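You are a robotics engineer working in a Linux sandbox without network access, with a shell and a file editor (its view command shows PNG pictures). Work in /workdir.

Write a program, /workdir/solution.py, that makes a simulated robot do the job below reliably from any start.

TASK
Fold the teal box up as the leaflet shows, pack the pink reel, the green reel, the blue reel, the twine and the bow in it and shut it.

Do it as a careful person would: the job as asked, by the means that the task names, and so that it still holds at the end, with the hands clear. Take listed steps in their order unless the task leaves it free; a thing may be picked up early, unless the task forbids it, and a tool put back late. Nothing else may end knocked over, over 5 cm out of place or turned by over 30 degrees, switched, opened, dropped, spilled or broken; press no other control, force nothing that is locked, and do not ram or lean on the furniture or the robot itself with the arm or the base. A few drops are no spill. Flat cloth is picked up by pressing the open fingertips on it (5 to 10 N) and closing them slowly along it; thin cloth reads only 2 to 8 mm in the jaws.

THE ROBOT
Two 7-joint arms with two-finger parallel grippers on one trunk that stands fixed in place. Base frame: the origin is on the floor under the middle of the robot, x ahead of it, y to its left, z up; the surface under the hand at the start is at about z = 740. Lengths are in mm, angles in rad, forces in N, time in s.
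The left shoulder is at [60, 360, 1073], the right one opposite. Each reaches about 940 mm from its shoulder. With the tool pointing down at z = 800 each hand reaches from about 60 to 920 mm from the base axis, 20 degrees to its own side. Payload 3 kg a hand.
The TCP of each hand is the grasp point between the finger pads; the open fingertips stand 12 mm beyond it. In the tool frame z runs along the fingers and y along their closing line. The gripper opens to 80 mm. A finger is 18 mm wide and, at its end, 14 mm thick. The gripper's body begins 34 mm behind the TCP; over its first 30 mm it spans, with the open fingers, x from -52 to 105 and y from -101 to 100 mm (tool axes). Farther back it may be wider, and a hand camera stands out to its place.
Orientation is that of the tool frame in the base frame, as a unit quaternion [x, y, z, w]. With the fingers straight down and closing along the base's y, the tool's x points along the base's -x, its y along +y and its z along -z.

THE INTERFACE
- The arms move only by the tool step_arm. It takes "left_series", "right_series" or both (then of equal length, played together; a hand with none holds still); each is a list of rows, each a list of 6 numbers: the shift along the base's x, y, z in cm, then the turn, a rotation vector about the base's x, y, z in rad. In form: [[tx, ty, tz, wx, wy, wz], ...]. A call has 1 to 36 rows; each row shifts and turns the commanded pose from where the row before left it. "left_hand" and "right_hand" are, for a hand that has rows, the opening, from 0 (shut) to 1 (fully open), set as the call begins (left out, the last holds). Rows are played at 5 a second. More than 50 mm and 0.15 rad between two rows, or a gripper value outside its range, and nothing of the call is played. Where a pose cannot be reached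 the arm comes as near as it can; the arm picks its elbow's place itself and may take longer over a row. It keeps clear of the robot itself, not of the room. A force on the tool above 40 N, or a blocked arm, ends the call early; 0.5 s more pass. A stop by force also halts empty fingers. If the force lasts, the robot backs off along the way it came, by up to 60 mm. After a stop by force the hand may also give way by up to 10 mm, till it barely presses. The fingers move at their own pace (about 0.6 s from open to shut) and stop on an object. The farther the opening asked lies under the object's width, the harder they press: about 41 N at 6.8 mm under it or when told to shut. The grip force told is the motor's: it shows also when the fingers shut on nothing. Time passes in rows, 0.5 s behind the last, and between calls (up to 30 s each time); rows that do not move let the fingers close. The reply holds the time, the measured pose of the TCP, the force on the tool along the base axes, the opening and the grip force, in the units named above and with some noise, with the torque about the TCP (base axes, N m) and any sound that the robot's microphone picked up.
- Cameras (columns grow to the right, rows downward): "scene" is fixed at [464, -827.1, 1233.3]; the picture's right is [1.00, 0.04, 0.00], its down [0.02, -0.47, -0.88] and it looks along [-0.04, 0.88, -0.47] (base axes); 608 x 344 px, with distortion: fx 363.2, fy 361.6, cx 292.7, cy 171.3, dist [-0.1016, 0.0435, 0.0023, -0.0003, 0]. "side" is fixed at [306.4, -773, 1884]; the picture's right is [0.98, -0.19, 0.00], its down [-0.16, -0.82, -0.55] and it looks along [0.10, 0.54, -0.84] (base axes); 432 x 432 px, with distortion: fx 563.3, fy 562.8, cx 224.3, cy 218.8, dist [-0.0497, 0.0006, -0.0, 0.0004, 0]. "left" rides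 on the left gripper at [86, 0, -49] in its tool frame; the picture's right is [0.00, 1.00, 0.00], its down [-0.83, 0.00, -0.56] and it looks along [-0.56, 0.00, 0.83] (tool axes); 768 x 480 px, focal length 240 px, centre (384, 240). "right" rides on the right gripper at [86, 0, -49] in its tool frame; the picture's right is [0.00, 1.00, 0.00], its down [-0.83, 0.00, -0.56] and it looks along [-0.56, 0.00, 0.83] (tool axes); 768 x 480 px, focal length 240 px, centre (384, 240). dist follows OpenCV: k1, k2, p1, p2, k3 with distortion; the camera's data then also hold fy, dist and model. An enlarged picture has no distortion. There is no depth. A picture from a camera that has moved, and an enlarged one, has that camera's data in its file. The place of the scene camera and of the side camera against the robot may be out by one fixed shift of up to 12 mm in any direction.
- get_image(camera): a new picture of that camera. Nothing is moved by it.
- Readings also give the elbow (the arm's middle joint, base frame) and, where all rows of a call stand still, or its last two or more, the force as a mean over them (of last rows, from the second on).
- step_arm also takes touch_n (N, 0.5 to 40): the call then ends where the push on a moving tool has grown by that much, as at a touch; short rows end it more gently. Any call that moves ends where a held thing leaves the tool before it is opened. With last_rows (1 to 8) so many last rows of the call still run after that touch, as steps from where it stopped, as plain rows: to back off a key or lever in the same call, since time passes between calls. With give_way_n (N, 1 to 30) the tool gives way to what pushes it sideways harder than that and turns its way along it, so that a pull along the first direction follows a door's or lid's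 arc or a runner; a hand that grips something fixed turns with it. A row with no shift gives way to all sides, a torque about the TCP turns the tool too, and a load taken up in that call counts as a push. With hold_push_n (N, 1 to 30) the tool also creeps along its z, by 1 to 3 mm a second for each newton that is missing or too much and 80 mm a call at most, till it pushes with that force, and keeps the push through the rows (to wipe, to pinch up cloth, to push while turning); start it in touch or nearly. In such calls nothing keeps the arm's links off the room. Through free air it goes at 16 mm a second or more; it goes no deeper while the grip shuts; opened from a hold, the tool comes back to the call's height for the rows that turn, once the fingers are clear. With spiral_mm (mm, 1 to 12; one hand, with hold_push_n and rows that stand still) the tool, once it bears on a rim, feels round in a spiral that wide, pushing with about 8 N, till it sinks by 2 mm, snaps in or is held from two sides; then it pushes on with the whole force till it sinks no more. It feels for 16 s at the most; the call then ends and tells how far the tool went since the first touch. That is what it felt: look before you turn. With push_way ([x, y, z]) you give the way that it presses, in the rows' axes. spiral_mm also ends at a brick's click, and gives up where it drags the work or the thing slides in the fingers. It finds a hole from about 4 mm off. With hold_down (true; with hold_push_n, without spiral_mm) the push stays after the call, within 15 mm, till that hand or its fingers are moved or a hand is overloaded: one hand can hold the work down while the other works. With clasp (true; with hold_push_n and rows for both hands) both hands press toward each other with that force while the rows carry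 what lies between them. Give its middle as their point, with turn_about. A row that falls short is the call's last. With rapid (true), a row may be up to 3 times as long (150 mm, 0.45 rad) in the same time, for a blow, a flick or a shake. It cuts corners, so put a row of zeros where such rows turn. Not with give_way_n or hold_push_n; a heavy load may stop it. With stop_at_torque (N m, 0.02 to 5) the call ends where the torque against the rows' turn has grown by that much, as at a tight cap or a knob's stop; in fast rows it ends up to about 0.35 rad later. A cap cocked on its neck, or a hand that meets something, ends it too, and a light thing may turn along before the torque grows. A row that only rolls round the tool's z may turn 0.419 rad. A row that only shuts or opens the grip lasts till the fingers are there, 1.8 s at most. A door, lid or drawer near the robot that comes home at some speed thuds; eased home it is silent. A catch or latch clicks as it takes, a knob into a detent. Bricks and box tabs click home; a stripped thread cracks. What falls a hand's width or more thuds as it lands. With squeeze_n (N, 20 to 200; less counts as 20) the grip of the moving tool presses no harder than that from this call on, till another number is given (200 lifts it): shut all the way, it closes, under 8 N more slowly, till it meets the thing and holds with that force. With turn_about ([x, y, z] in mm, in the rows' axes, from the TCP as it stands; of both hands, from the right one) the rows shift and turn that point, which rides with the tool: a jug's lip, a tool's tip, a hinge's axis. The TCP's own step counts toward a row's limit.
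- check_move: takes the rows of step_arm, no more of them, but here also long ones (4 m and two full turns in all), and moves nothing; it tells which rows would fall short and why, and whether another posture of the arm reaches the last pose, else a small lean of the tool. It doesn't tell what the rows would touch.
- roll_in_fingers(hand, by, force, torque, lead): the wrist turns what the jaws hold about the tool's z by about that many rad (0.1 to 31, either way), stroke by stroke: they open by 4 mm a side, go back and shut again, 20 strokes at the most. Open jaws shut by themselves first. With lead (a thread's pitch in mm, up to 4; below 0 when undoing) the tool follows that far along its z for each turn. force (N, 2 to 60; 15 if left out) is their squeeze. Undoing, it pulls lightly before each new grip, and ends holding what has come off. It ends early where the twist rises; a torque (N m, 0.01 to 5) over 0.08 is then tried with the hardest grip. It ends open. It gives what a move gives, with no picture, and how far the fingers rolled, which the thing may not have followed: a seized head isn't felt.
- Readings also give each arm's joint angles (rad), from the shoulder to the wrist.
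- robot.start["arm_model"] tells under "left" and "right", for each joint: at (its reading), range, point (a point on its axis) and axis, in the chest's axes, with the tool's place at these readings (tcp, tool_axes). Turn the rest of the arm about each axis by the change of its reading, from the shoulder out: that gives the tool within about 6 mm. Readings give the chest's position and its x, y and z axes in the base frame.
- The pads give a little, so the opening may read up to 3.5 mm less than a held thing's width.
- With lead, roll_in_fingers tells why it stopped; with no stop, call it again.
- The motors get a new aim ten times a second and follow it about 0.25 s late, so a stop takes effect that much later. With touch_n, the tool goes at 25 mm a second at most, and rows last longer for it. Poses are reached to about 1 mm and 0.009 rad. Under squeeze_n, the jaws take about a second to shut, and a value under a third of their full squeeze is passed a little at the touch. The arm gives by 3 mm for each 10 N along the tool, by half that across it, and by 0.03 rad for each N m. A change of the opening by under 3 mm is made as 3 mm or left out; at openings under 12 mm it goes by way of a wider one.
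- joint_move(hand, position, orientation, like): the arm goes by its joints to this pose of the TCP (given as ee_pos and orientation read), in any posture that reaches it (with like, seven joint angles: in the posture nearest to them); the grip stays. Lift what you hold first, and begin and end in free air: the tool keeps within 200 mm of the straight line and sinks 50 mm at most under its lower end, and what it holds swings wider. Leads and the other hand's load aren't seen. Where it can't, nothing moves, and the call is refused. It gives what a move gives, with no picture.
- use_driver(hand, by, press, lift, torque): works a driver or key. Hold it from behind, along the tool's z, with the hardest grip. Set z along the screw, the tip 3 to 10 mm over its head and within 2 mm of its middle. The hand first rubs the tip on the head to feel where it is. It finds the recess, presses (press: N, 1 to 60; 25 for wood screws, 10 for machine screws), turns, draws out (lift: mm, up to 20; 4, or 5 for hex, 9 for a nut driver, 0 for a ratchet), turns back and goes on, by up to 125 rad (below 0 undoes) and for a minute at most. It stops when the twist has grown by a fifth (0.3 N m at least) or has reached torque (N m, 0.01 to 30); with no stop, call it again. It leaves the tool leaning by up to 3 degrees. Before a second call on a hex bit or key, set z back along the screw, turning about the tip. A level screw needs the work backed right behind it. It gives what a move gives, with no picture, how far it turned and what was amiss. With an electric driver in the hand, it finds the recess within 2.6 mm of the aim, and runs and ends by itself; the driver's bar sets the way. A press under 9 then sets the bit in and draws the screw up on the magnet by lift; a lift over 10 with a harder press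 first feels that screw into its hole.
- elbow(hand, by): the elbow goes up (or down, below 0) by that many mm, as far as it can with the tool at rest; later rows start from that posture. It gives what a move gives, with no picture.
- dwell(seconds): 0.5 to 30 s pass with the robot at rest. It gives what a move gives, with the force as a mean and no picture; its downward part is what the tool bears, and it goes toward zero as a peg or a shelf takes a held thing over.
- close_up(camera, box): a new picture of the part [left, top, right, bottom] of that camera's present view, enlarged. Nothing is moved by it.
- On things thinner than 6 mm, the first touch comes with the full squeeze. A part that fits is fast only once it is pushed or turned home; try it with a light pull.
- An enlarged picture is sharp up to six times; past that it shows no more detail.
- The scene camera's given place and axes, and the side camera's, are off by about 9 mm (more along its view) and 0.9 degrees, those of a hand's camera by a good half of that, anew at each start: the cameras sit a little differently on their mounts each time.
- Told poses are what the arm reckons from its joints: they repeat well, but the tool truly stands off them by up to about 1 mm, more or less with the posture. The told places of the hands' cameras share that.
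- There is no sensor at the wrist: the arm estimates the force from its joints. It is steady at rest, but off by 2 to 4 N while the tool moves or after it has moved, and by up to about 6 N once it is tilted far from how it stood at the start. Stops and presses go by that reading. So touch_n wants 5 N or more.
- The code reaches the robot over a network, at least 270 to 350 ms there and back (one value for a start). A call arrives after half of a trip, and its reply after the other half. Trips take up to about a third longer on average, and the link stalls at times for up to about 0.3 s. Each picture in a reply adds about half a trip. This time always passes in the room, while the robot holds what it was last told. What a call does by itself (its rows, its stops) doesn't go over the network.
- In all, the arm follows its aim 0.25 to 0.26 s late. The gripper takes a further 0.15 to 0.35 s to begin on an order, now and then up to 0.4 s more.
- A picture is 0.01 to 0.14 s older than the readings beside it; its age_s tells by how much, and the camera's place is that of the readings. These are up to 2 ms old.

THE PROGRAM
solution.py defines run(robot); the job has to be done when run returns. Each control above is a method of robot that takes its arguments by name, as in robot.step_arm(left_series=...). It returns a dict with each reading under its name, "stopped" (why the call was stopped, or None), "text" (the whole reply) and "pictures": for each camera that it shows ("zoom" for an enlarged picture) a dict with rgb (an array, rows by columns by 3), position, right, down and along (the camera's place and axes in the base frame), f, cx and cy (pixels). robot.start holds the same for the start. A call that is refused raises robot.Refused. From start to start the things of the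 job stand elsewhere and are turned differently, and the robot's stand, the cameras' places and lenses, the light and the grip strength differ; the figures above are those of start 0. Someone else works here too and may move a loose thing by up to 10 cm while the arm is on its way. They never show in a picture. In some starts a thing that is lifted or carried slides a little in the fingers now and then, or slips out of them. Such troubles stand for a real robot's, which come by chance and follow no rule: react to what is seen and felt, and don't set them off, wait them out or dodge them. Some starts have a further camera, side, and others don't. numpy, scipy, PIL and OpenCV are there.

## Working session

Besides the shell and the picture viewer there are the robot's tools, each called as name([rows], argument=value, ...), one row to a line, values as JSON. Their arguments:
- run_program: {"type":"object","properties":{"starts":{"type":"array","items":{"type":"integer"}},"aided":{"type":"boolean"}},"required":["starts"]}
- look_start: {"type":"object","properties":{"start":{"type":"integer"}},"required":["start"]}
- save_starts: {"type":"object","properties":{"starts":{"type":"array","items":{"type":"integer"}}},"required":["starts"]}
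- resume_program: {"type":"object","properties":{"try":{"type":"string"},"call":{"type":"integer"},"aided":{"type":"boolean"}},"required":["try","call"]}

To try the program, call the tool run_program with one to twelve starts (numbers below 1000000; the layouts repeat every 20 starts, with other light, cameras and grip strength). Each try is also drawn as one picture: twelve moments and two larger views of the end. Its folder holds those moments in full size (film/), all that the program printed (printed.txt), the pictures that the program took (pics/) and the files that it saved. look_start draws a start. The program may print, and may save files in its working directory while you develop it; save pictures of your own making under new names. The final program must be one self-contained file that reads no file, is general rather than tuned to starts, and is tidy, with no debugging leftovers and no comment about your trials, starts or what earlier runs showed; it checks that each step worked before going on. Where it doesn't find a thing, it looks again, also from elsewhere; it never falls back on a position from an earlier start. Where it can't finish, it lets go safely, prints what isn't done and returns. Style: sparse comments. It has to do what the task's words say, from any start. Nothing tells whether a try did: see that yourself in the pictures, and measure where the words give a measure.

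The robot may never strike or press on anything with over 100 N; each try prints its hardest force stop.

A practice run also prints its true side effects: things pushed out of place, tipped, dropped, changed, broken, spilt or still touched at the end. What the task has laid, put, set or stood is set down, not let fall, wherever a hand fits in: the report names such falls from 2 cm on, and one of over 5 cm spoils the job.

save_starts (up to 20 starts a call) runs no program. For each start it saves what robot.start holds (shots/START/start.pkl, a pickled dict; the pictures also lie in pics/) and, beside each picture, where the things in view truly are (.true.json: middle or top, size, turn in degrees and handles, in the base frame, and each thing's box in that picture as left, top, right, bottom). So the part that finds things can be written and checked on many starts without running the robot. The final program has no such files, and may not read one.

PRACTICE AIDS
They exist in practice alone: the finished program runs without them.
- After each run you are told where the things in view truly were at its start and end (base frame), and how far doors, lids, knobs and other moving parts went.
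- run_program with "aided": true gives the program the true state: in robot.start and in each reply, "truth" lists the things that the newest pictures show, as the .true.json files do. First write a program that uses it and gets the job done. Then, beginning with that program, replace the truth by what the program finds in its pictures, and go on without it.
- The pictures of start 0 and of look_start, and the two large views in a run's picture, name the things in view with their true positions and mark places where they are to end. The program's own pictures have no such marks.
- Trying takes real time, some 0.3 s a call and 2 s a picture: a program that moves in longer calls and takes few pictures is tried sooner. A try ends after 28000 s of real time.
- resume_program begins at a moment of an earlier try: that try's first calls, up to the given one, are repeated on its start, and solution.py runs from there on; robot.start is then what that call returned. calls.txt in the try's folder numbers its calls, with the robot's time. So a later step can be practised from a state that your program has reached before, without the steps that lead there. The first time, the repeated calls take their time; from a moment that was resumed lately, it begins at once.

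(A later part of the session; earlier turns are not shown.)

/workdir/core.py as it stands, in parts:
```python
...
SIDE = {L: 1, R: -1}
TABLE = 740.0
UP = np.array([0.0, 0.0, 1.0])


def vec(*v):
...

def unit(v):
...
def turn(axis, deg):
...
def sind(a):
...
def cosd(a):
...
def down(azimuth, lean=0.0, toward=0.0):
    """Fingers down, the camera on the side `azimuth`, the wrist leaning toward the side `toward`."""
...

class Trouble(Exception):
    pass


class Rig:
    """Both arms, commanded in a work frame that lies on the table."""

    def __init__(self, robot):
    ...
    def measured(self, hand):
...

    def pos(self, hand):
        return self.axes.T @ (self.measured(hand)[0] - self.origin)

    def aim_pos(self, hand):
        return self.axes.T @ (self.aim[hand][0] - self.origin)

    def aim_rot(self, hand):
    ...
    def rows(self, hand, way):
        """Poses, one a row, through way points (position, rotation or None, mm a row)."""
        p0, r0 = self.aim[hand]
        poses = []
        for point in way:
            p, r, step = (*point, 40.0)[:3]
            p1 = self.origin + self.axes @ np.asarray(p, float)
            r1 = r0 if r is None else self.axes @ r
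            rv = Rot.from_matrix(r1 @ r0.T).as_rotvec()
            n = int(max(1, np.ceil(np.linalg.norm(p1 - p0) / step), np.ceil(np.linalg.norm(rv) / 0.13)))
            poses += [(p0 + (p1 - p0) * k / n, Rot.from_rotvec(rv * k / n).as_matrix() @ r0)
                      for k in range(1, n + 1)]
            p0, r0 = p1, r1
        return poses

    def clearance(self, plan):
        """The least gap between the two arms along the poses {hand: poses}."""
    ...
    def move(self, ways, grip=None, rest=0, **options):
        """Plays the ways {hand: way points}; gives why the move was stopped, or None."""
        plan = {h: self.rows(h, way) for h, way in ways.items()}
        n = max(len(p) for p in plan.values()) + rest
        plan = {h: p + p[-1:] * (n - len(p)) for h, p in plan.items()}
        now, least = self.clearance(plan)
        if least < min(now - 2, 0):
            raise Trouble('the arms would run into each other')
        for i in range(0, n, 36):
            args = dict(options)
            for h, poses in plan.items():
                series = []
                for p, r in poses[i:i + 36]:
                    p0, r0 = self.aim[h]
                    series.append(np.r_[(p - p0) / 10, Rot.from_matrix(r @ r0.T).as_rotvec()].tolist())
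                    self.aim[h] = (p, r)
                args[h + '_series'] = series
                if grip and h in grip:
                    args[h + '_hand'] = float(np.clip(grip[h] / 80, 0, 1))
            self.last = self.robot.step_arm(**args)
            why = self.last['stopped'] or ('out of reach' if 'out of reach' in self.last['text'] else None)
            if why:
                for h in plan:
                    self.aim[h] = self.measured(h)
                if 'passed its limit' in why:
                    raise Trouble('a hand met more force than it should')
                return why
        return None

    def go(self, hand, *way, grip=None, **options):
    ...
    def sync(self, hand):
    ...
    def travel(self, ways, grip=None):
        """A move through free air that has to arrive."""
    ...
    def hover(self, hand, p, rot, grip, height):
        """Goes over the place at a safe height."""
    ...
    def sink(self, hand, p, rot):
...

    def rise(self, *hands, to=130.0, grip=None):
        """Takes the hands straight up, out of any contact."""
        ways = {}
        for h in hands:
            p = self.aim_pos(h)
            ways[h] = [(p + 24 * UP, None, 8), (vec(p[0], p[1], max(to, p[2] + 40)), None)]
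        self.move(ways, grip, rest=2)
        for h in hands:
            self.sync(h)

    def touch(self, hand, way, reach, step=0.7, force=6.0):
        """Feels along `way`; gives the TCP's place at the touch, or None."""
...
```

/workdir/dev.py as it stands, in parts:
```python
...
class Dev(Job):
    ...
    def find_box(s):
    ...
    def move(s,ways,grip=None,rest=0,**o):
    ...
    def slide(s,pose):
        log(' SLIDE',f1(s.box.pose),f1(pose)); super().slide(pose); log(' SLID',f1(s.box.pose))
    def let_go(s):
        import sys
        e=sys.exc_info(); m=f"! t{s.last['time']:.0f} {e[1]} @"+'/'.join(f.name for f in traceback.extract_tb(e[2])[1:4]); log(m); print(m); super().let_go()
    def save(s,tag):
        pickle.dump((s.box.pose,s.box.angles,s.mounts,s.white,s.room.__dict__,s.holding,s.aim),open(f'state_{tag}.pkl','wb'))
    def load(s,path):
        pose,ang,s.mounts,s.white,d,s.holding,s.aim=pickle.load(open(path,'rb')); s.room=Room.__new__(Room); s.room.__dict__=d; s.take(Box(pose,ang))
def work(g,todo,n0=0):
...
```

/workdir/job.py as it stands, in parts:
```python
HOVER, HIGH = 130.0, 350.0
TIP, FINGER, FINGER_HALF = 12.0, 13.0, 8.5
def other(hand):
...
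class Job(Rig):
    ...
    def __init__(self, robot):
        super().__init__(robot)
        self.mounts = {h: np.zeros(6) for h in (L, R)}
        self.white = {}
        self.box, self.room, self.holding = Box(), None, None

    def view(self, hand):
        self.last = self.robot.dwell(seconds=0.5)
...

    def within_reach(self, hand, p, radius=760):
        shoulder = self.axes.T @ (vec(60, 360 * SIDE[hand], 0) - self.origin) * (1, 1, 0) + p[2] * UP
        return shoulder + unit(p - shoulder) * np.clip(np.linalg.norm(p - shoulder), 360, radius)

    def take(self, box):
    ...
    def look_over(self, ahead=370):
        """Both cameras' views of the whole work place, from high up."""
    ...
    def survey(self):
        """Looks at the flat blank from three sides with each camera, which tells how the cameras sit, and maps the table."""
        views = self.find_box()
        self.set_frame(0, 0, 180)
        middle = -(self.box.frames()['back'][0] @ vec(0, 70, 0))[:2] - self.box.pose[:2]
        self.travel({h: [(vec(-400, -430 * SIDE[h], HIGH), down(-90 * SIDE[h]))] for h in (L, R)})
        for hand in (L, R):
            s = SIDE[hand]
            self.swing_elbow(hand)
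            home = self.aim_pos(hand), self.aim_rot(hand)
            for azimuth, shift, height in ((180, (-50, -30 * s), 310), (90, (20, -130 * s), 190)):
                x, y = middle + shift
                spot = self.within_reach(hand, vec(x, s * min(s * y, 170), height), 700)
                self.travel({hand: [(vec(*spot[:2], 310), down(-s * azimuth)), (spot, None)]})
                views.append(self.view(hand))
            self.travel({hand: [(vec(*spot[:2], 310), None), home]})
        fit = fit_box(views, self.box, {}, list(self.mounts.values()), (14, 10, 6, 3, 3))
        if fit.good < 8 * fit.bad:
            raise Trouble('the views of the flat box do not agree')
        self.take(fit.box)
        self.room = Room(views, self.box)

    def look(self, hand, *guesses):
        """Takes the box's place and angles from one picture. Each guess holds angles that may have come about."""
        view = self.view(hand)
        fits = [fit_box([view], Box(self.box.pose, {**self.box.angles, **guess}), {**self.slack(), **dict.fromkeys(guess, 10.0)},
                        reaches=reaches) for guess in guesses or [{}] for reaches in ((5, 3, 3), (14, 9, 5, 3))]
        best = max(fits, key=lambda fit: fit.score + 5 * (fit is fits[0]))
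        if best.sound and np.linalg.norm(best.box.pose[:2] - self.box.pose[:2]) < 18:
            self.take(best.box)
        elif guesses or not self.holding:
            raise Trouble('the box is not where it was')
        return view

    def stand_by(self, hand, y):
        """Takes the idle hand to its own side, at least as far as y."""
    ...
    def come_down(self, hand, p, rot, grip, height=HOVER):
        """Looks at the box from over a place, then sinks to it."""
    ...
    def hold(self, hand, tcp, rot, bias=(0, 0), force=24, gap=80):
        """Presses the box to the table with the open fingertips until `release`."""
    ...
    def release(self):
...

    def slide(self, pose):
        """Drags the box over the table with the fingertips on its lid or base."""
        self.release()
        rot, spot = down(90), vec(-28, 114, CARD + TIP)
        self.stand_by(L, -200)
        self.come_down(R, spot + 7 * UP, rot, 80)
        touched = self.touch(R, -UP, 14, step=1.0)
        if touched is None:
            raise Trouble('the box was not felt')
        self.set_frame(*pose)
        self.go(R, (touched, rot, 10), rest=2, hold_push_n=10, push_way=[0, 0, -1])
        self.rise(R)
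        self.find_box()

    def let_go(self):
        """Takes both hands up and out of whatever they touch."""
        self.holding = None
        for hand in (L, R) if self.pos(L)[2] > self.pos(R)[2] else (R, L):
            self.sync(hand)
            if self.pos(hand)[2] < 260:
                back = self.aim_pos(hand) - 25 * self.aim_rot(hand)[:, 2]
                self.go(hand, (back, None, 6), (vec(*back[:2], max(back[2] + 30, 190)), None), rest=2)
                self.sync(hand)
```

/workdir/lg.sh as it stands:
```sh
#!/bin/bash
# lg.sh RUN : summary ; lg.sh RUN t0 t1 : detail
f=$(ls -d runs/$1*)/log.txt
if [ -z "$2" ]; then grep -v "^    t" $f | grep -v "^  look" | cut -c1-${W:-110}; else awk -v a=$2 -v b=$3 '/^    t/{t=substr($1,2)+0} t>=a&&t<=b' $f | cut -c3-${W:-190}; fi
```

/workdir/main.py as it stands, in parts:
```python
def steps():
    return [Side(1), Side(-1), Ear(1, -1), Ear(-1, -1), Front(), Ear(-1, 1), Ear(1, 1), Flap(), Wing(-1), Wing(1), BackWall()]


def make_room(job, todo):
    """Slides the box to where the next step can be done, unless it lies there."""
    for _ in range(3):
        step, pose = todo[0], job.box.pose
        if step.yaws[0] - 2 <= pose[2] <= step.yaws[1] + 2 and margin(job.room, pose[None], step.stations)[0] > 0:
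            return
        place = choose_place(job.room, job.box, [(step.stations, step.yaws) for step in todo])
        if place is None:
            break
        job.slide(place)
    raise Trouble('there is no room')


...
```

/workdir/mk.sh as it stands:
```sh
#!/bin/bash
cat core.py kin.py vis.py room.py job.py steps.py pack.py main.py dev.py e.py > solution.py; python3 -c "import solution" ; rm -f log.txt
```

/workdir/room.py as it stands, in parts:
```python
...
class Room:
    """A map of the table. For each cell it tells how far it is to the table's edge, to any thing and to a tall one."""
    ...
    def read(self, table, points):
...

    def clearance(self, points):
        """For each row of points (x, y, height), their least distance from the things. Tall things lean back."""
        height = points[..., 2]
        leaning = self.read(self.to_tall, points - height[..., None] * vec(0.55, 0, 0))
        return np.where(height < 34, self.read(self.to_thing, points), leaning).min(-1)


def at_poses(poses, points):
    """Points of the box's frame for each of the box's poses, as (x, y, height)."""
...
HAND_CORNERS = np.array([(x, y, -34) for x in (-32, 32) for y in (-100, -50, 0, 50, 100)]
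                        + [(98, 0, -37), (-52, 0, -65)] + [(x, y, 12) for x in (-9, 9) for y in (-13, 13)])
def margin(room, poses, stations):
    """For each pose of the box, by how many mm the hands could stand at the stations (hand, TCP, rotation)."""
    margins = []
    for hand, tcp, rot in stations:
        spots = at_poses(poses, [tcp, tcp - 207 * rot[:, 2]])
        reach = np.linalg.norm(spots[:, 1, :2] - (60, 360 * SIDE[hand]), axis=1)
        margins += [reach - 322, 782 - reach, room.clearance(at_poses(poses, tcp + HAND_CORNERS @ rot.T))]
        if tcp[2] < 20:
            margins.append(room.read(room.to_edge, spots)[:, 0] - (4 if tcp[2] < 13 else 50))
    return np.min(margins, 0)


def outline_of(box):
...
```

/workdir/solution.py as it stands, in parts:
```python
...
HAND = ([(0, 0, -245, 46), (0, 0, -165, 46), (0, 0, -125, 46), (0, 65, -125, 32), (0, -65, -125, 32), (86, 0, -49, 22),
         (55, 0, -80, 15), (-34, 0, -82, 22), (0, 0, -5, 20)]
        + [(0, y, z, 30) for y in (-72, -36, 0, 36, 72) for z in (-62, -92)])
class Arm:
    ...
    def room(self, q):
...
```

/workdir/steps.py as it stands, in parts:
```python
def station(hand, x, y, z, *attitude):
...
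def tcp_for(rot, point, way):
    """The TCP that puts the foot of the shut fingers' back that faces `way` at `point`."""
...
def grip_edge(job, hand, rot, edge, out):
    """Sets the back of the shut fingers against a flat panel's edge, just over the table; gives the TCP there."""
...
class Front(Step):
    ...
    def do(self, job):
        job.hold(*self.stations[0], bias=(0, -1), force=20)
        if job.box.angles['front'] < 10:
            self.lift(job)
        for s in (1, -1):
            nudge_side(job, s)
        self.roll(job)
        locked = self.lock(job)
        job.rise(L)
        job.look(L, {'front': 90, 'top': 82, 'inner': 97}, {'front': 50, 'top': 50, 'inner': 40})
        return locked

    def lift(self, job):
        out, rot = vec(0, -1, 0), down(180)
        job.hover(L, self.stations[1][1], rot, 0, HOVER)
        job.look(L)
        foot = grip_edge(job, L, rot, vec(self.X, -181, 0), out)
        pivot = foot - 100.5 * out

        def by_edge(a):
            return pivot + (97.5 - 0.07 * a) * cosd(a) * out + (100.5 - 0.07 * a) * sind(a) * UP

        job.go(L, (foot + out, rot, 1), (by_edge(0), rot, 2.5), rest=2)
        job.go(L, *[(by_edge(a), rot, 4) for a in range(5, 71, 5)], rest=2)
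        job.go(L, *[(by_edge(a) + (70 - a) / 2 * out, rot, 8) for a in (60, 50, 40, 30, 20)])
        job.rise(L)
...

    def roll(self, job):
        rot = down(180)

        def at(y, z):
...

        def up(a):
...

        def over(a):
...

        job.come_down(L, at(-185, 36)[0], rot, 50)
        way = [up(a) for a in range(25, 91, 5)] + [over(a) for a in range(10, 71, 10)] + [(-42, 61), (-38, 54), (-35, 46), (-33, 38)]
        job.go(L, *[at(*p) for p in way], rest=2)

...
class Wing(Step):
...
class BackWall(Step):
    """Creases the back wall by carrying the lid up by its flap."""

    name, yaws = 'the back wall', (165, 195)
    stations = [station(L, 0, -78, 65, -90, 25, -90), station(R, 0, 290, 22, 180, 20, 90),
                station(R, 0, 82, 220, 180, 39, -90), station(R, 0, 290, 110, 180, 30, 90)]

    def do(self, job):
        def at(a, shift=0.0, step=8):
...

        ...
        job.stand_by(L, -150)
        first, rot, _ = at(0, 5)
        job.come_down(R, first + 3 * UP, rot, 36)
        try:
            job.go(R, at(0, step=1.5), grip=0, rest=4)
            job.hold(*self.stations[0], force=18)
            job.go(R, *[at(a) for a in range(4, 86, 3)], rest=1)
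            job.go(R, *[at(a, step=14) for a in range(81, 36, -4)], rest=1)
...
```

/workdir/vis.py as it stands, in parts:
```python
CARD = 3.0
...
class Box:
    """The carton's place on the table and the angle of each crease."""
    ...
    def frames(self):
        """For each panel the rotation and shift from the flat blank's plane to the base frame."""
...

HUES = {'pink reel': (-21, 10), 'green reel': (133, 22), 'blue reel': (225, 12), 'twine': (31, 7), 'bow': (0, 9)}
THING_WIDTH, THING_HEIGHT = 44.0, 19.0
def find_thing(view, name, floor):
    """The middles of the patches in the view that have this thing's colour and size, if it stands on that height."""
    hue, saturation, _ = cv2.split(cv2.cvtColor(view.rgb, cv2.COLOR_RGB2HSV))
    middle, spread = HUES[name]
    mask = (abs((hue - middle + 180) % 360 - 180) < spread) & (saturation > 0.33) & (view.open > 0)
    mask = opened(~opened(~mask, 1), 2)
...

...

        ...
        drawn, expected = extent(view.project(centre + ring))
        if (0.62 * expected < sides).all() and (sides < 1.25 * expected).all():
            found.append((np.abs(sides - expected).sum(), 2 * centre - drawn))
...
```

View /workdir/pics/m.png

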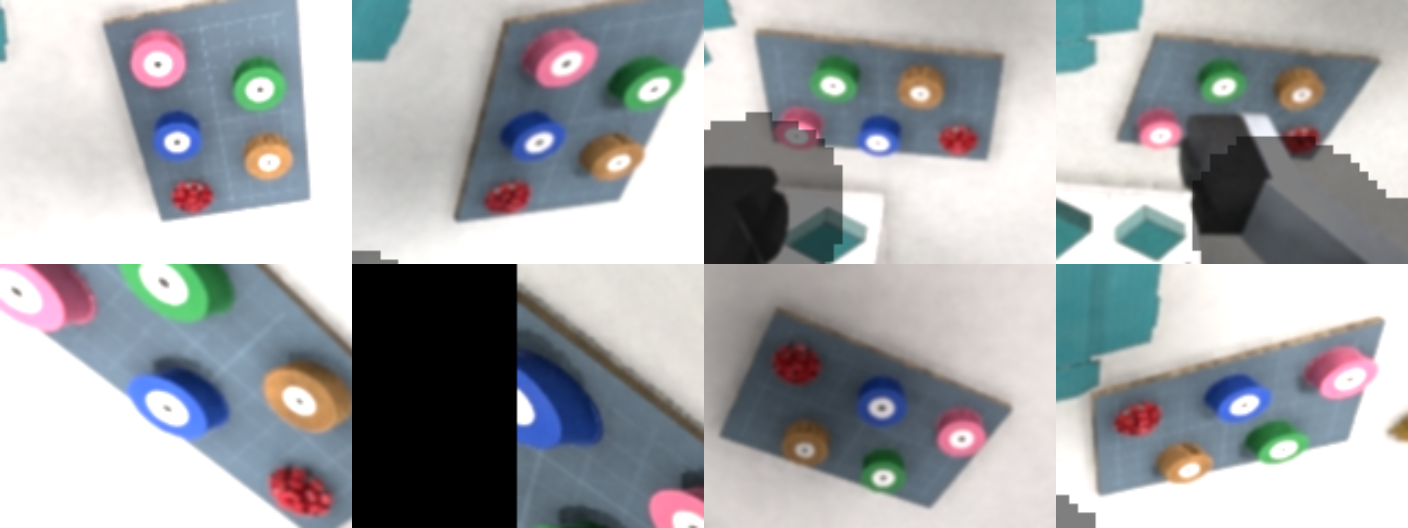

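```bash
cd /workdir; python3 - <<'E'
s=open('core.py').read()
s=s.replace('''class Trouble(Exception):
    pass
''','''class Trouble(Exception):
    pass


class Overload(Trouble):
    pass
''')
s=s.replace("raise Trouble('a hand met more force than it should')","raise Overload('a hand met more force than it should')")
s=s.replace("""            rv = Rot.from_matrix(r1 @ r0.T).as_rotvec()
            n = int(""","""            rv = Rot.from_matrix(r1 @ r0.T).as_rotvec()
            if np.linalg.norm(rv) > 2 and Rot.from_rotvec(rv / 2).apply(r0[:, 0])[1] * SIDE[hand] < -0.5:
                rv -= 2 * np.pi * unit(rv)  # the camera cannot pass on the other hand's side
            n = int(""")
s=s.replace('''    def rise(self, *hands, to=130.0, grip=None):
        """Takes the hands straight up, out of any contact."""
        ways = {}
        for h in hands:
            p = self.aim_pos(h)
            ways[h] = [(p + 24 * UP, None, 8), (vec(p[0], p[1], max(to, p[2] + 40)), None)]
        self.move(ways, grip, rest=2)
        for h in hands:
            self.sync(h)
''','''    def rise(self, hand, to=130.0):
        """Takes the hand straight up, out of any contact."""
        def lift():
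            p = self.aim_pos(hand)
            self.go(hand, (p + 24 * UP, None, 8), (vec(p[0], p[1], max(to, p[2] + 40)), None), rest=2)

        try:
            lift()
        except Overload:
            lift()
        self.sync(hand)
''')
open('core.py','w').write(s)

s=open('vis.py').read()
s=s.replace("HUES = {'pink reel': (-21, 10), 'green reel': (133, 22), 'blue reel': (225, 12), 'twine': (31, 7), 'bow': (0, 9)}",
"""# The middle and spread of each thing's hue, and its least saturation.
THINGS = {'pink reel': (-21, 9, 0.3), 'green reel': (132, 22, 0.4), 'blue reel': (227, 12, 0.45), 'twine': (30, 7, 0.4),
          'bow': (-2, 9, 0.45)}""")
s=s.replace("middle, spread = HUES[name]","middle, spread, least = THINGS[name]").replace("(saturation > 0.33)","(saturation > least)").replace("0.62 * expected","0.52 * expected")
open('vis.py','w').write(s)

s=open('room.py').read()
s=s.replace('''        height = points[..., 2]
        leaning = self.read(self.to_tall, points - height[..., None] * vec(0.55, 0, 0))
        return np.where(height < 34, self.read(self.to_thing, points), leaning).min(-1)
''','''        leaning = self.read(self.to_tall, points - points[..., 2:] * vec(0.55, 0, 0))
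        return np.where(points[..., 2] < low, self.read(self.to_thing, points), leaning).min(-1)
''').replace("def clearance(self, points):","def clearance(self, points, low=34):").replace("their least distance from the things. Tall things lean back.","their least distance from the things, which are `low` or tall and leaning back.")
open('room.py','w').write(s)

s=open('job.py').read()
s=s.replace("""        self.box, self.room, self.holding = Box(), None, None
""","""        self.box, self.room, self.holding = Box(), None, None
        self.things, self.packed = {}, {}
""")
s=s.replace("""        self.room = Room(views, self.box)
""","""        self.room = Room(views, self.box)
        for view in views[::-1]:
            self.note_things(view)
""")
s=s.replace("""    def look(self, hand, *guesses):""","""    def in_frame(self, p):
        return self.axes.T @ (p - self.origin)

    def sightings(self, view, name, floor):
        \"\"\"The places on the table at which the view shows the thing, the likeliest first.\"\"\"
        places = [p for p in find_thing(view, name, floor)
                  if self.room.read(self.room.to_edge, p[None]) > -10 and self.room.read(self.room.to_tall, p[None]) > -25]
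        return sorted(places, key=lambda p: np.linalg.norm(p - self.things.get(name, p)))

    def note_things(self, view):
        for name in THINGS:
            for place in self.sightings(view, name, 6)[:1]:
                self.things[name] = place

    def look(self, hand, *guesses):""")
a=s.index("    def slide(self"); b=s.index("    def let_go")
s=s[:a]+'''    def slide(self, pose):
        """Drags the box over the table: by its front wall if that stands, else with the fingertips on its back wall."""
        def along(p, rot):
            count = int(max(np.linalg.norm(pose[:2] - self.box.pose[:2]) / 6, abs(pose[2] - self.box.pose[2]) / 1.5)) + 2
            poses = np.linspace(self.box.pose, pose, count)
            return [(self.in_frame(spot[0] + TABLE * UP), turn(UP, yaw - poses[0, 2]) @ rot)
                    for spot, yaw in zip(at_poses(poses, [p]), poses[:, 2])]

        self.release()
        if self.box.angles['front'] > 80:
            hand, spot, rot = L, vec(0, -78, 42), down(-180)
            self.stand_by(R, 330)
            self.come_down(L, spot, rot, 34)
            self.go(L, (spot, rot), grip=0, rest=6)
            self.go(L, *along(spot + 0.5 * UP, rot), rest=2)
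            self.go(L, (self.aim_pos(L), None), grip=34, rest=4)
        else:
            hand, spot, rot = R, vec(-28, 114, CARD + TIP), down(90)
            self.stand_by(L, -200)
            self.come_down(R, spot + 7 * UP, rot, 80)
            spot = self.touch(R, -UP, 14, step=1.0)
            if spot is None:
                raise Trouble('the box was not felt')
            way = along(spot, rot)
            self.go(R, *way[:1] * 6, *way, rest=2, hold_push_n=12, push_way=[0, 0, -1])
        self.rise(hand)
        self.find_box()

'''+s[b:]
open('job.py','w').write(s)

s=open('steps.py').read()
s=s.replace("""        if job.box.angles['front'] < 10:
            self.lift(job)
""","""        for _ in range(3):
            if self.edge(job)[1] < 17:
                self.lift(job)
        if self.edge(job)[1] < 17:
            raise Trouble('the front wall did not rise')
""")
a=s.index("    def lift(self, job):"); b=s.index("    def roll(self, job):")
s=s[:a]+'''    def edge(self, job):
        """The distance of the inner wall's edge from the front crease, and the angle at which it stands."""
        rot, shift = job.box.frames()['inner']
        _, y, z = job.in_frame(rot @ vec(0, -181, 0) + shift) - (0, -81.5, CARD / 2)
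        return np.hypot(y, z), np.degrees(np.arctan2(z, -y))

    def lift(self, job):
        out, rot = vec(0, -1, 0), down(180)
        job.hover(L, self.stations[1][1], rot, 0, HOVER)
        job.look(L)
        width, first = self.edge(job)
        edge = vec(self.X, -81.5 - width * cosd(first), 0)
        if first < 6:
            foot, first = grip_edge(job, L, rot, edge, out), 0
        else:
            job.sink(L, tcp_for(rot, edge + 9 * out, -out) + (width * sind(first) - 7) * UP, rot)
            foot = job.touch(L, -out, 18, step=0.6, force=5)
            foot = job.aim_pos(L) if foot is None else foot
        pivot = foot - width * vec(0, -cosd(first), sind(first))

        def by_edge(a):
            return pivot + (width - 3 - 0.07 * a) * cosd(a) * out + (width - 0.07 * a) * sind(a) * UP

        job.go(L, (foot + out, rot, 1), (by_edge(first), rot, 2.5), rest=2)
        job.go(L, *[(by_edge(a), rot, 4) for a in np.arange(first + 5, 71, 5)], rest=2)
        job.go(L, *[(by_edge(a) + (70 - a) / 2 * out, rot, 8) for a in (60, 50, 40, 30, 20)])
        job.rise(L)
        job.look(L, *[{'front': a, 'top': min(a / 2, 7)} for a in (23, 16, 9, 2, 30)])

'''+s[b:]
s=s.replace("job.come_down(L, at(-185, 36)[0], rot, 50)\n        way = [up(a) for a in range(25, 91, 5)]","job.come_down(L, at(-188, up(15)[1])[0], rot, 50)\n        way = [up(a) for a in range(15, 91, 5)]")
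s=s.replace("""        first, rot, _ = at(0, 5)
        job.come_down(R, first + 3 * UP, rot, 36)
        try:
            job.go(R, at(0, step=1.5), grip=0, rest=4)
""","""        first, rot, _ = at(0)
        job.come_down(R, first + (0, 13, 1), rot, 36)
        try:
            job.go(R, (first + (0, 13, 5), rot, 1.5), grip=0, rest=4)
""")
s=s.replace("station(R, 0, 290, 22, 180, 20, 90),","station(R, 0, 303, 27, 180, 20, 90),")
s=s.replace("job.go(R, *[at(a) for a in range(4, 86, 3)], rest=1)","job.go(R, at(4, step=3), *[at(a) for a in range(7, 86, 3)], rest=1)")
open('steps.py','w').write(s)

s=open('main.py').read()
s=s.replace("""Wing(-1), Wing(1), BackWall()]""","""Wing(-1), Wing(1), BackWall(),
            *[Pack(name) for name in THINGS], Shut()]""")
open('main.py','w').write(s)
E
cat > pack.py <<'E'


GRIP_HEIGHT, OPEN_WIDE, OPEN_INSIDE = 7.5 + TIP, 68, 51
SLOTS = np.array([(0, 2), (40, 32), (-40, 32), (40, -28), (-40, -28)], float)
AZIMUTHS = np.arange(-165, -14, 15.0)
TRAY_MIDDLE, TRAY_HALF = vec(0, 1.75), vec(85, 74.75)


def upright(hand, azimuth):
    """Fingers down, closing across that azimuth, with the camera on the hand's own side."""
    return down(azimuth if hand == L else azimuth + 180)


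def in_tray(points):
    """How far the points lie inside the tray's walls."""
    return (TRAY_HALF - abs(points[..., :2] - TRAY_MIDDLE)).min(-1)


def finger_room(spots, azimuth, gap, others):
    """How far the fingers round each spot stay from the other things and from the tray's walls."""
    def corners(back):
        return spots[:, None, :2] + np.array([(x, s * (gap / 2 + y), 0) for x in (-9, 0, 9) for s in (1, -1)
                                              for y in (0, back)]) @ down(azimuth).T[:, :2]

    walls = in_tray(corners(2 * FINGER)) * np.sign(in_tray(spots))[:, None]
    return np.min([walls.min(1)] + [np.linalg.norm(corners(FINGER) - p[:2], axis=2).min(1) - THING_WIDTH / 2 for p in others], 0)


def choose_slot(packed):
    """A free place on the tray's floor, and the azimuth at which the fingers fit in beside the thing."""
    spots = np.stack(np.meshgrid(np.arange(-56, 57, 2.0), np.arange(-44, 51, 2.0)), -1).reshape(-1, 2)
    apart = np.min([np.full(len(spots), 4.0)] + [np.linalg.norm(spots - p[:2], axis=1) - THING_WIDTH for p in packed], 0)
    spare = np.minimum([finger_room(spots, a, OPEN_INSIDE, packed) + 1 for a in AZIMUTHS], apart)
    off = (np.linalg.norm(spots[:, None] - SLOTS, axis=2) + 5 * np.arange(len(SLOTS))).min(1)
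    row, column = np.unravel_index((5 * spare - off - 0.01 * abs(AZIMUTHS[:, None] + 90)).argmax(), spare.shape)
    if spare[row, column] < -1:
        raise Trouble('there is no room left in the box')
    return vec(*spots[column], CARD + GRIP_HEIGHT), AZIMUTHS[row]


def hand_room(job, poses):
    """How far the hand stays from the tall things and the box at these poses."""
    corners = np.concatenate([p + HAND_CORNERS @ rot.T for p, rot in poses])
    body = np.array(HAND, float)
    centres = np.array([p + body[:, :3] @ rot.T for p, rot in poses])
    to_box = np.linalg.norm(centres[:, :, None] - outline_of(job.box), axis=3).min(2) - body[:, 3]
    return min(job.room.clearance(at_poses(job.box.pose[None], corners), 0)[0], to_box.min())


def route(job, hand, goal, rot, height):
    """Way points to over the goal that keep off the lid and the leaflet; `height` gives the TCP's for each place."""
    start, first = job.aim_pos(hand), job.aim_rot(hand)
    azimuths = [np.degrees(np.arctan2(-SIDE[hand] * r[1, 0], r[0, 0])) for r in (first, rot)]
    azimuths = (np.array(azimuths) + 90) % 360 - 90

    def through(via):
        corners = np.array([start, (start + goal) / 2 + via, goal])
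        marks = np.r_[0, np.linalg.norm(np.diff(corners[:, :2], axis=0), axis=1).cumsum() + (0.1, 0.2)]
        way = []
        for share in np.linspace(0, 1, int(marks[2] / 24) + 3)[1:]:
            p = vec(*[np.interp(share * marks[2], marks, column) for column in corners.T])
            way.append((vec(*p[:2], height(p)), down(-SIDE[hand] * np.interp(share, (0, 1), azimuths))))
        return min(hand_room(job, way), 20) - 0.03 * marks[2], way

    detours = [vec(x, y, 0) for x in (0, 70, 140, -70) for y in (0, -90)]
    return max(map(through, detours), key=lambda item: item[0])[1]


def look_inside(job, hand):
    """Notes which things lie on the tray's floor, and where."""
    job.travel({hand: [(vec(0, 30 * SIDE[hand], 160), upright(hand, -90))]}, {hand: 80})
    view = job.look(hand)
    job.packed = {}
    for name in THINGS:
        for place in job.sightings(view, name, CARD):
            if in_tray(job.in_frame(place)) > 14:
                job.packed[name], job.things[name] = job.in_frame(place), place


class Pack(Step):
    yaws = (165, 195)
    stations = [station(L, *SLOTS[k], CARD + GRIP_HEIGHT, a) for k, a in ((1, -135), (2, -45), (3, -45), (4, -135))]

    def __init__(self, thing):
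        self.thing, self.name = thing, 'packing the ' + thing

    def do(self, job):
        job.release()
        if self.thing not in job.things:
            self.search(job)
        if in_tray(job.in_frame(job.things[self.thing])) > 0:
            job.stand_by(R, 330)
            look_inside(job, L)
            if self.thing not in job.packed:
                del job.things[self.thing]
            return self.thing in job.packed
        slot, azimuth = choose_slot(job.packed.values())
        hand, rot = self.choose_grip(job, slot, azimuth)
        job.stand_by(other(hand), 330 if hand == L else -480)
        spot = self.approach(job, hand, rot)
        origin = self.pick_up(job, hand, spot, rot)
        try:
            self.carry(job, hand, slot, upright(hand, azimuth))
            job.look(hand)
            self.set_down(job, hand, slot, OPEN_INSIDE)
        except Trouble:
            if self.held(job, hand):
                self.carry(job, hand, job.in_frame(origin), rot)
                self.set_down(job, hand, job.in_frame(origin), OPEN_WIDE)
            del job.things[self.thing]
            raise
        del job.things[self.thing]
        look_inside(job, hand)
        return self.thing in job.packed

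    def search(self, job):
        job.stand_by(R, 330)
        look_inside(job, L)
        for x, y, azimuth in ((450, 150, 0), (650, 200, 90), (450, 200, -90), (400, 350, 180), (600, -100, 0), (400, -150, 90)):
            if self.thing in job.things:
                return
            job.travel({L: [(vec(*job.aim_pos(L)[:2], 280), None),
                            (job.in_frame(vec(x, y, TABLE + 280)), job.axes.T @ down(180 - abs(azimuth)))]})
            job.note_things(job.view(L))
        for view in job.look_over():
            job.note_things(view)
        if self.thing not in job.things:
            raise Trouble('it was not found')

    def choose_grip(self, job, slot, azimuth):
        spot = vec(*job.in_frame(job.things[self.thing])[:2], 6 + GRIP_HEIGHT)
        others = [job.in_frame(p) for name, p in job.things.items() if name != self.thing]
        options = []
        for hand in (L, R):
            reach = min(job.reach_left(hand, p) for p in (spot, slot))
            for a in AZIMUTHS:
                spare = min(hand_room(job, [(spot, upright(hand, a))]), finger_room(spot[None], a, OPEN_WIDE, others)[0], 18)
                options.append((spare + 4 * min(reach, 0) - 0.02 * abs(a - azimuth) + 3 * SIDE[hand], reach, hand, a))
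        _, reach, hand, a = max(options)
        if reach < -12:
            raise Trouble('it is out of reach')
        return hand, upright(hand, a)

    def approach(self, job, hand, rot):
        """Looks at the thing from above and from aslant; gives the middle of its underside."""
        spot = job.in_frame(job.things[self.thing])
        vantage = job.within_reach(hand, vec(*(spot - 50 * rot[:, 0])[:2], 120), 775)
        job.travel({hand: [(vec(*job.aim_pos(hand)[:2], max(job.aim_pos(hand)[2], 160)), None)]}, {hand: OPEN_WIDE})
        job.travel({hand: route(job, hand, vantage, rot, lambda p: 120 if p[1] < 0 else 190) + [(vantage, rot)]})
        views, expected = [job.view(hand)], job.things.pop(self.thing)
        job.note_things(views[0])
        if np.linalg.norm(job.things.get(self.thing, 0) - expected) > 25:
            raise Trouble('it was not where it had been seen')
        job.travel({hand: [(vec(*job.in_frame(job.things[self.thing])[:2], 70), rot, 20)]})
        views.append(job.view(hand))
        pairs = [(np.linalg.norm(a - b), floor, a) for floor in range(0, 30, 2)
                 for a in job.sightings(views[0], self.thing, floor)[:1] for b in job.sightings(views[1], self.thing, floor)[:1]]
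        apart, floor, place = min(pairs, key=lambda pair: pair[0], default=(np.inf, 0, 0))
        if apart > 7:
            del job.things[self.thing]
            job.note_things(views[1])
            raise Trouble('it was not where it had been seen')
        return vec(*job.in_frame(place)[:2], floor)

    def pick_up(self, job, hand, spot, rot):
        """Feels for what the thing stands on and grips it; gives the TCP's place in the base frame."""
        job.travel({hand: [(spot + 48 * UP, rot, 10)]})
        if job.touch(hand, -UP, 48 - TIP - 9, step=3) is not None:
            del job.things[self.thing]
            raise Trouble('the fingers came down on something')
        floor = job.touch(hand, -UP, 20, step=0.7)
        grip = spot + (GRIP_HEIGHT if floor is None else floor[2] - spot[2] + GRIP_HEIGHT - TIP) * UP
        job.go(hand, (grip, rot, 4), rest=1)
        job.go(hand, (grip, rot), grip=0, rest=8, squeeze_n=20)
        if not self.held(job, hand):
            job.go(hand, (grip, rot), grip=OPEN_WIDE, rest=4)
            del job.things[self.thing]
            raise Trouble('it was not gripped')
        return job.origin + job.axes @ grip

    def held(self, job, hand):
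        return 33 < job.width(hand) < 47.5

    def carry(self, job, hand, goal, rot):
        def height(p):
            return GRIP_HEIGHT + np.interp(-in_tray(p), (55, 85), (60, 38))

        start = job.aim_pos(hand)
        way = [(vec(*start[:2], height(start)), None, 8)] + route(job, hand, goal, rot, height)
        if job.go(hand, *way, rest=2) or not self.held(job, hand):
            raise Trouble('it slipped out of the fingers')

    def set_down(self, job, hand, goal, gap):
        job.travel({hand: [(vec(*goal[:2], job.aim_pos(hand)[2]), None, 5)]})
        if job.touch(hand, -UP, job.aim_pos(hand)[2] - goal[2] - 12, step=4) is not None:
            raise Trouble('something is in the way')
        job.touch(hand, -UP, 17, step=0.7)
        job.go(hand, (job.aim_pos(hand), None), grip=gap, rest=5)
        job.go(hand, (job.aim_pos(hand) + 50 * UP, None, 6))
        job.rise(hand)


def on_lid(wall, lid, s, off):
    """The point `s` from the lid's crease and `off` outside the lid, for these angles of back wall and lid."""
    e = wall + lid
    return vec(0, 81.5 + 47.4 * cosd(wall) + s * cosd(e) + off * sind(e), 1.5 + 47.4 * sind(wall) + s * sind(e) - off * cosd(e))


class Shut(Step):
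    """The right hand swings the lid over, with its rear finger backing the wall; the left one tucks the flap in."""

    name, yaws = 'shutting the lid', (165, 195)
    stations = [station(L, 0, -78, 68, -90, 35, -90), station(R, 0, 345, 80, 180, 30, 90), station(R, 0, 50, 45, 180, 30, 90)]

    def push(self, e, off=0.0, step=6):
        """The right hand's way point with its front finger on the lid, which stands at `e` degrees."""
        rot = self.stations[1][2]
        lid = np.interp(e, (36, 100, 115, 180), (6, 14, 25, 90))
        if e < 150:
            s, edge = np.interp(e, (108, 133, 150), (141, 88, 85)), 40 + FINGER
        else:
            s, edge = np.interp(e, (150, 158, 161, 180), (72, 72, 71.5, 67.5)), 40
        return on_lid(e - lid, lid, s, CARD / 2 + off) - rot @ vec(0, -edge, TIP), rot, step

    def tuck(self, e, way, r=32.0, off=0.0, step=2.5):
        """The left hand's way point on the flap, which points in the direction `way`."""
        rot = down(-90, 20, -90)
        along, face = vec(0, cosd(way), sind(way)), vec(0, sind(way), -cosd(way))
        return on_lid(90, e - 90, 152, 0) + r * along + (CARD / 2 + off) * face - rot @ vec(-7.5, 0, TIP - 1), rot, step

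    def do(self, job):
        first, rot, _ = self.push(24)
        job.hold(*self.stations[0], force=18)
        job.come_down(R, first + (0, 45, 0), rot, 80, 200)
        job.go(R, *[self.push(e) for e in range(24, 134, 3)], rest=1)
        job.holding = None
        job.go(L, (job.aim_pos(L) + 20 * UP, None, 8), (vec(0, -140, 95), self.tuck(0, 0)[1]), grip=30, rest=2)
        job.sync(L)
        job.go(R, *[self.push(e, -1, 4) for e in range(135, 160, 2)], rest=1)
        job.go(L, self.tuck(161, 212, off=16, step=10))
        job.go(L, *[self.tuck(161, way, off=(206 - way) / 15) for way in range(206, 265, 4)], rest=1)
        end, lean, _ = self.tuck(167.5, 263, 25, -4)
        job.move({L: [(end, lean, np.linalg.norm(end - job.aim_pos(L)) / 6.9)],
                  R: [self.push(e, -1, 9) for e in np.linspace(159, 167.5, 8)[1:]]}, rest=2)
        job.go(L, (job.aim_pos(L) + (0, -20, 2), None, 3), (vec(0, -130, 95), None))
        job.go(R, *[self.push(e, -3, 2) for e in range(168, 181, 2)], rest=2)
        job.go(R, (job.aim_pos(R) + (0, 4, 0), None, 2), (job.aim_pos(R) + (0, 6, 25), None, 3), rest=4)
        job.rise(R, 190)
        shut = {'back': 88, 'lid': 94, 'flap': 86, ('wing', 1): 91, ('wing', -1): 91}
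        job.travel({L: [(vec(0, -110, 130), down(-90))]}, {L: 80})
        job.look(L, shut, *[{'back': back, 'lid': lid, 'flap': 55} for back, lid in ((85, 75), (70, 60), (50, 50), (45, 30))])
        return job.box.angles['back'] + job.box.angles['lid'] > 175
E
python3 - <<'E'
s=open('/workdir/job.py').read()
s=s.replace("""    def within_reach(self, hand, p, radius=760):
        shoulder = self.axes.T @ (vec(60, 360 * SIDE[hand], 0) - self.origin) * (1, 1, 0) + p[2] * UP
        return shoulder + unit(p - shoulder) * np.clip(np.linalg.norm(p - shoulder), 360, radius)
""","""    def from_shoulder(self, hand, p):
        return (p - self.in_frame(vec(60, 360 * SIDE[hand], 0))) * (1, 1, 0)

    def reach_left(self, hand, p):
        radius = np.linalg.norm(self.from_shoulder(hand, p))
        return min(radius - NEAREST, FARTHEST - radius)

    def within_reach(self, hand, p, radius=760):
        line = self.from_shoulder(hand, p)
        return p - line + unit(line) * np.clip(np.linalg.norm(line), 360, radius)
""")
s=s.replace("""    def in_frame(self, p):
        return self.axes.T @ (p - self.origin)

""","")
open('/workdir/job.py','w').write(s)
s=open('/workdir/core.py').read()
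s=s.replace("""    def pos(self, hand):
        return self.axes.T @ (self.measured(hand)[0] - self.origin)

    def aim_pos(self, hand):
        return self.axes.T @ (self.aim[hand][0] - self.origin)
""","""    def in_frame(self, p):
        return self.axes.T @ (p - self.origin)

    def pos(self, hand):
        return self.in_frame(self.measured(hand)[0])

    def aim_pos(self, hand):
        return self.in_frame(self.aim[hand][0])
""").replace("TABLE = 740.0\n","TABLE = 740.0\nNEAREST, FARTHEST = 322.0, 782.0  # the wrist's level distance from its shoulder\n")
open('/workdir/core.py','w').write(s)
s=open('/workdir/room.py').read()
s=s.replace("[reach - 322, 782 - reach,","[reach - NEAREST, FARTHEST - reach,")
open('/workdir/room.py','w').write(s)
s=open('/workdir/dev.py').read()
s=s.replace("s.holding,s.aim),open","s.holding,s.aim,s.things,s.packed),open").replace("pose,ang,s.mounts,s.white,d,s.holding,s.aim=pickle.load(open(path,'rb'));","pose,ang,s.mounts,s.white,d,s.holding,s.aim,*more=pickle.load(open(path,'rb')); s.things,s.packed=more or ({},{});")
open('/workdir/dev.py','w').write(s)
E
./mk.sh; cat > t10.py <<'E'
from solution import *
import time
P=[]
for k in range(5):
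    t=time.time(); s,a=choose_slot(P); print(s,a,time.time()-t); P.append(s)
for p0 in (vec(20,-40,0),vec(-10,-20,0),vec(55,10,0)):
    P=[p0]
    for k in range(4):
        try: s,a=choose_slot(P); P.append(s)
        except Trouble as e: print(e)
    print(np.array(P)[:,:2].tolist())
E
python3 t10.py
```

```text
[ 0.   2.  22.5] -90.0 0.02739572525024414
[40.  30.  22.5] -135.0 0.04197263717651367
[-40.   30.   22.5] -45.0 0.05714607238769531
[ 40.  -28.   22.5] -45.0 0.07075858116149902
[-40.  -28.   22.5] -135.0 0.08744502067565918
[[20.0, -40.0], [0.0, 4.0], [40.0, 30.0], [-40.0, 30.0], [-38.0, -26.0]]
[[-10.0, -20.0], [38.0, 30.0], [-38.0, 30.0], [38.0, -26.0], [-56.0, -20.0]]
[[55.0, 10.0], [0.0, 2.0], [-40.0, 30.0], [-40.0, -28.0], [28.0, 50.0]]
```

run_program(starts=[44], aided=true)

```text
start 44: the program ran to its end; ended at 1520 s after 620 calls; force stops 4, the hardest at 43 N; side effects: none; picture: runs/064_start44/film.png
truly, at the start (base frame, mm): teal box middle [536.0, -190.0, 741.0], turned 147.0 degrees; pink reel middle [636.0, 279.0, 757.0], turned 153.0 degrees; teal box inside top [535.0, -191.0, 743.0], turned 147.0 degrees; green reel middle [689.0, 205.0, 757.0], turned 153.0 degrees; blue reel middle [598.0, 204.0, 757.0], turned 153.0 degrees; twine middle [651.0, 130.0, 757.0], turned 153.0 degrees; bow middle [560.0, 129.0, 757.0], turned 153.0 degrees; gift wrap work board middle [634.0, 186.0, 744.0], turned 153.0 degrees; teal box left side middle [629.0, -249.0, 741.0], turned to 0.0 degrees (shut 90.0, open 0.0); teal box left back ear middle [572.0, -337.0, 741.0], turned to 0.0 degrees (shut 90.0, open 0.0); teal box left front ear middle [687.0, -159.0, 741.0], turned to -0.0 degrees (shut 90.0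, open 0.0); box leaflet middle [887.0, -214.0, 873.0], turned -81.0 degrees; teal box back wall middle [480.0, -279.0, 741.0], turned to -0.0 degrees (shut 90.0, open 0.0); teal box front wall middle [593.0, -101.0, 741.0], turned to -0.0 degrees (shut 90.0, open 0.0); teal box wall top middle [608.0, -79.0, 741.0], turned to -0.0 degrees (shut 90.0, open 0.0); yellow t-shirt middle [602.0, 509.0, 770.0], its own corners (two of the hem, then the upper outer ends) [[571.0, 496.0, 751.0], [596.0, 492.0, 741.0], [661.0, 424.0, 741.0], [578.0, 609.0, 742.0]], the middle of its top edge [647.0, 526.0, 742.0], 22% lying open
truly, at the end (base frame, mm): teal box middle [500.0, -33.0, 741.0], turned -162.0 degrees; pink reel middle [502.0, -37.0, 752.0], turned 165.0 degrees; teal box inside top [500.0, -34.0, 743.0], turned -162.0 degrees; green reel middle [472.0, -74.0, 752.0], turned 164.0 degrees; blue reel middle [549.0, -48.0, 752.0], turned -164.0 degrees; twine middle [457.0, -19.0, 752.0], turned 164.0 degrees; bow middle [528.0, 3.0, 752.0], turned 165.0 degrees; teal box lid flap middle [561.0, -226.0, 907.0], turned to 50.7 degrees (shut 90.0, open 0.0); teal box right lid wing middle [469.0, -203.0, 837.0], turned to 92.5 degrees (shut 90.0, open 0.0); teal box lid middle [550.0, -191.0, 825.0], turned to 32.5 degrees (shut 90.0, open 0.0); teal box right back ear middle [466.0, -125.0, 765.0], turned to 92.3 degrees (shut 90.0, open 0.0); teal box wall top middle [476.0, 42.0, 789.0], turned to 84.7 degrees (shut 90.0, open 0.0); teal box right side middle [417.0, -59.0, 765.0], turned to 89.2 degrees (shut 90.0, open 0.0); teal box left lid wing middle [623.0, -154.0, 837.0], turned to 94.0 degrees (shut 90.0, open 0.0); teal box right front ear middle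 [421.0, 25.0, 765.0], turned to 89.6 degrees (shut 90.0, open 0.0); teal box front wall middle [475.0, 45.0, 765.0], turned to 89.4 degrees (shut 90.0, open 0.0)
truly, parts that move: teal box left side turns from 90 (shut) to 0 (open) degrees: 0 at the start, 0 to 154.5 on the way, 89.1 at the end; teal box left back ear turns from 90 (shut) to 0 (open) degrees: 0 at the start, -54.2 to 172 on the way, 93.4 at the end; teal box left front ear turns from 90 (shut) to 0 (open) degrees: -0 at the start, -54.2 to 172 on the way, 89.6 at the end; teal box back wall turns from 90 (shut) to 0 (open) degrees: -0 at the start, -0.4 to 71.8 on the way, 22.4 at the end; teal box front wall turns from 90 (shut) to 0 (open) degrees: -0 at the start, -0 to 90.8 on the way, 89.4 at the end; teal box wall top turns from 90 (shut) to 0 (open) degrees: -0 at the start, -0 to 98.4 on the way, 84.7 at the end; teal box right back ear turns from 90 (shut) to 0 (open) degrees: 0 at the start, -68.4 to 170.4 on the way, 92.3 at the end; teal box right side turns from 90 (shut) to 0 (open) degrees: 0 at the start, 0 to 158.5 on the way, 89.2 at the end
! t501 the arms would run into each other @do/nudge_side/come_down
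! t877 a hand met more force than it should @do/fold_up/go
! t1352 a hand met more force than it should @do/go/move
! t1417 a hand met more force than it should @do/go/move
! t1481 a hand met more force than it should @do/go/move
! t1507 the box is not where it was @do/hold/come_down
TROUBLE the box is not where it was t1520 ['                ~~~~^^^^^^^^^^^', "    g.save(n0+k); log('STEP',n0+k,todo[k].name,'t%.0f'%g.last['time'],f1(g.box.pose)); attempt(g,todo[k:])", '  File "solution.py", line 1469, in attempt']
```

```bash
cd /workdir; ./lg.sh 064_start44
```

```text
  find v1 moved[528.9,-184.3,147.3] err[9.1,-1.0,0.3]
STEP 0 the near side t44 [537.5,-190.3,147.2]
 SLIDE [537.5,-190.3,147.2] [524.0,-200.0,180.0]
  find v8 moved[-6.3,-4.4,15.6] err[-1.4,-0.1,-0.0]
 SLID [531.4,-195.3,163.0]
STEP 1 the far side t156 [530.4,-194.6,162.7]
STEP 2 the near front ear t227 [528.8,-196.6,162.2]
STEP 3 the far front ear t278 [528.2,-193.3,162.4]
 SLIDE [528.2,-193.3,162.4] [516.0,-130.0,185.0]
  find v20 moved[-6.4,58.8,17.3] err[-1.2,0.1,-0.2] be+=-34/-33 s+=81/81 fe+=91/94 s-=81/79 be-=-34/-34
 SLID [521.2,-135.1,179.8]
STEP 4 the front wall t372 [520.9,-134.2,179.7]
 SLIDE [520.9,-134.2,179.7] [516.0,-130.0,185.0]
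  find v26 moved[-0.7,3.8,2.6] err[-1.1,0.0,-0.5] be+=-34/-33 s+=81/80 fe+=91/92 fe-=94/95 s-=81/79
 SLID [519.1,-131.0,182.5]
 SLIDE [519.1,-131.0,182.5] [516.0,-130.0,185.0]
  find v29 moved[-0.4,-0.4,1.3] err[-1.0,0.6,0.0] be+=-34/-33 s+=81/81 fe+=90/92 fe-=94/95 s-=81/78
 SLID [518.1,-130.5,184.0]
! t501 the arms would run into each other @do/nudge_side/come_down
  find v34 moved[0.1,-0.5,0.2] err[-1.3,0.9,-0.2] be+=-34/-33 s+=81/80 fe+=90/92 front=21/20 fe-=94/94
STEP 5 the far back ear t633 [516.2,-131.3,183.4]
STEP 6 the near back ear t685 [515.0,-130.1,183.4]
STEP 7 the flap t715 [516.3,-129.7,183.5]
STEP 8 the far wing t778 [515.4,-130.1,183.8]
STEP 9 the near wing t852 [515.4,-131.4,183.5]
! t877 a hand met more force than it should @do/fold_up/go
  find v53 moved[1.6,1.2,1.5] err[-2.0,0.3,0.1] s+=89/88 be+=92/92 top=83/81 fe+=90/90 inner=96/97 w+=7/0 fron
STEP 10 the back wall t971 [516.1,-127.5,185.8]
STEP 11 packing the pink reel t1036 [516.4,-137.3,185.9]
STEP 12 packing the green reel t1094 [516.9,-137.1,185.8]
STEP 13 packing the blue reel t1149 [516.7,-137.2,185.7]
STEP 14 packing the twine t1203 [517.7,-137.0,185.8]
STEP 15 packing the bow t1256 [517.5,-137.0,185.9]
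STEP 16 shutting the lid t1306 [517.9,-137.1,185.8]
! t1352 a hand met more force than it should @do/go/move
  find v83 moved[3.3,3.2,1.2] err[-1.5,0.6,0.5] w+=93/95 flap=51/54 lid=27/2 s+=89/88 be+=92/93 w-=95/94 top=8
! t1417 a hand met more force than it should @do/go/move
  find v87 moved[-7.7,78.8,-0.3] err[-1.3,-0.3,-0.4] flap=48/57 w+=93/94 lid=29/2 w-=94/95 be+=92/93 s+=89/86 
! t1481 a hand met more force than it should @do/go/move
  find v91 moved[1.3,2.3,-0.3] err[-1.2,0.6,-0.3] flap=47/56 w+=92/94 lid=33/2 w-=94/97 be+=92/93 s+=89/85 top
! t1507 the box is not where it was @do/hold/come_down
  find v94 moved[-10.0,19.6,11.7] err[-1.3,0.3,-0.6] flap=51/61 w+=92/94 lid=32/2 be+=92/93 top=85/80 s+=89/85
```

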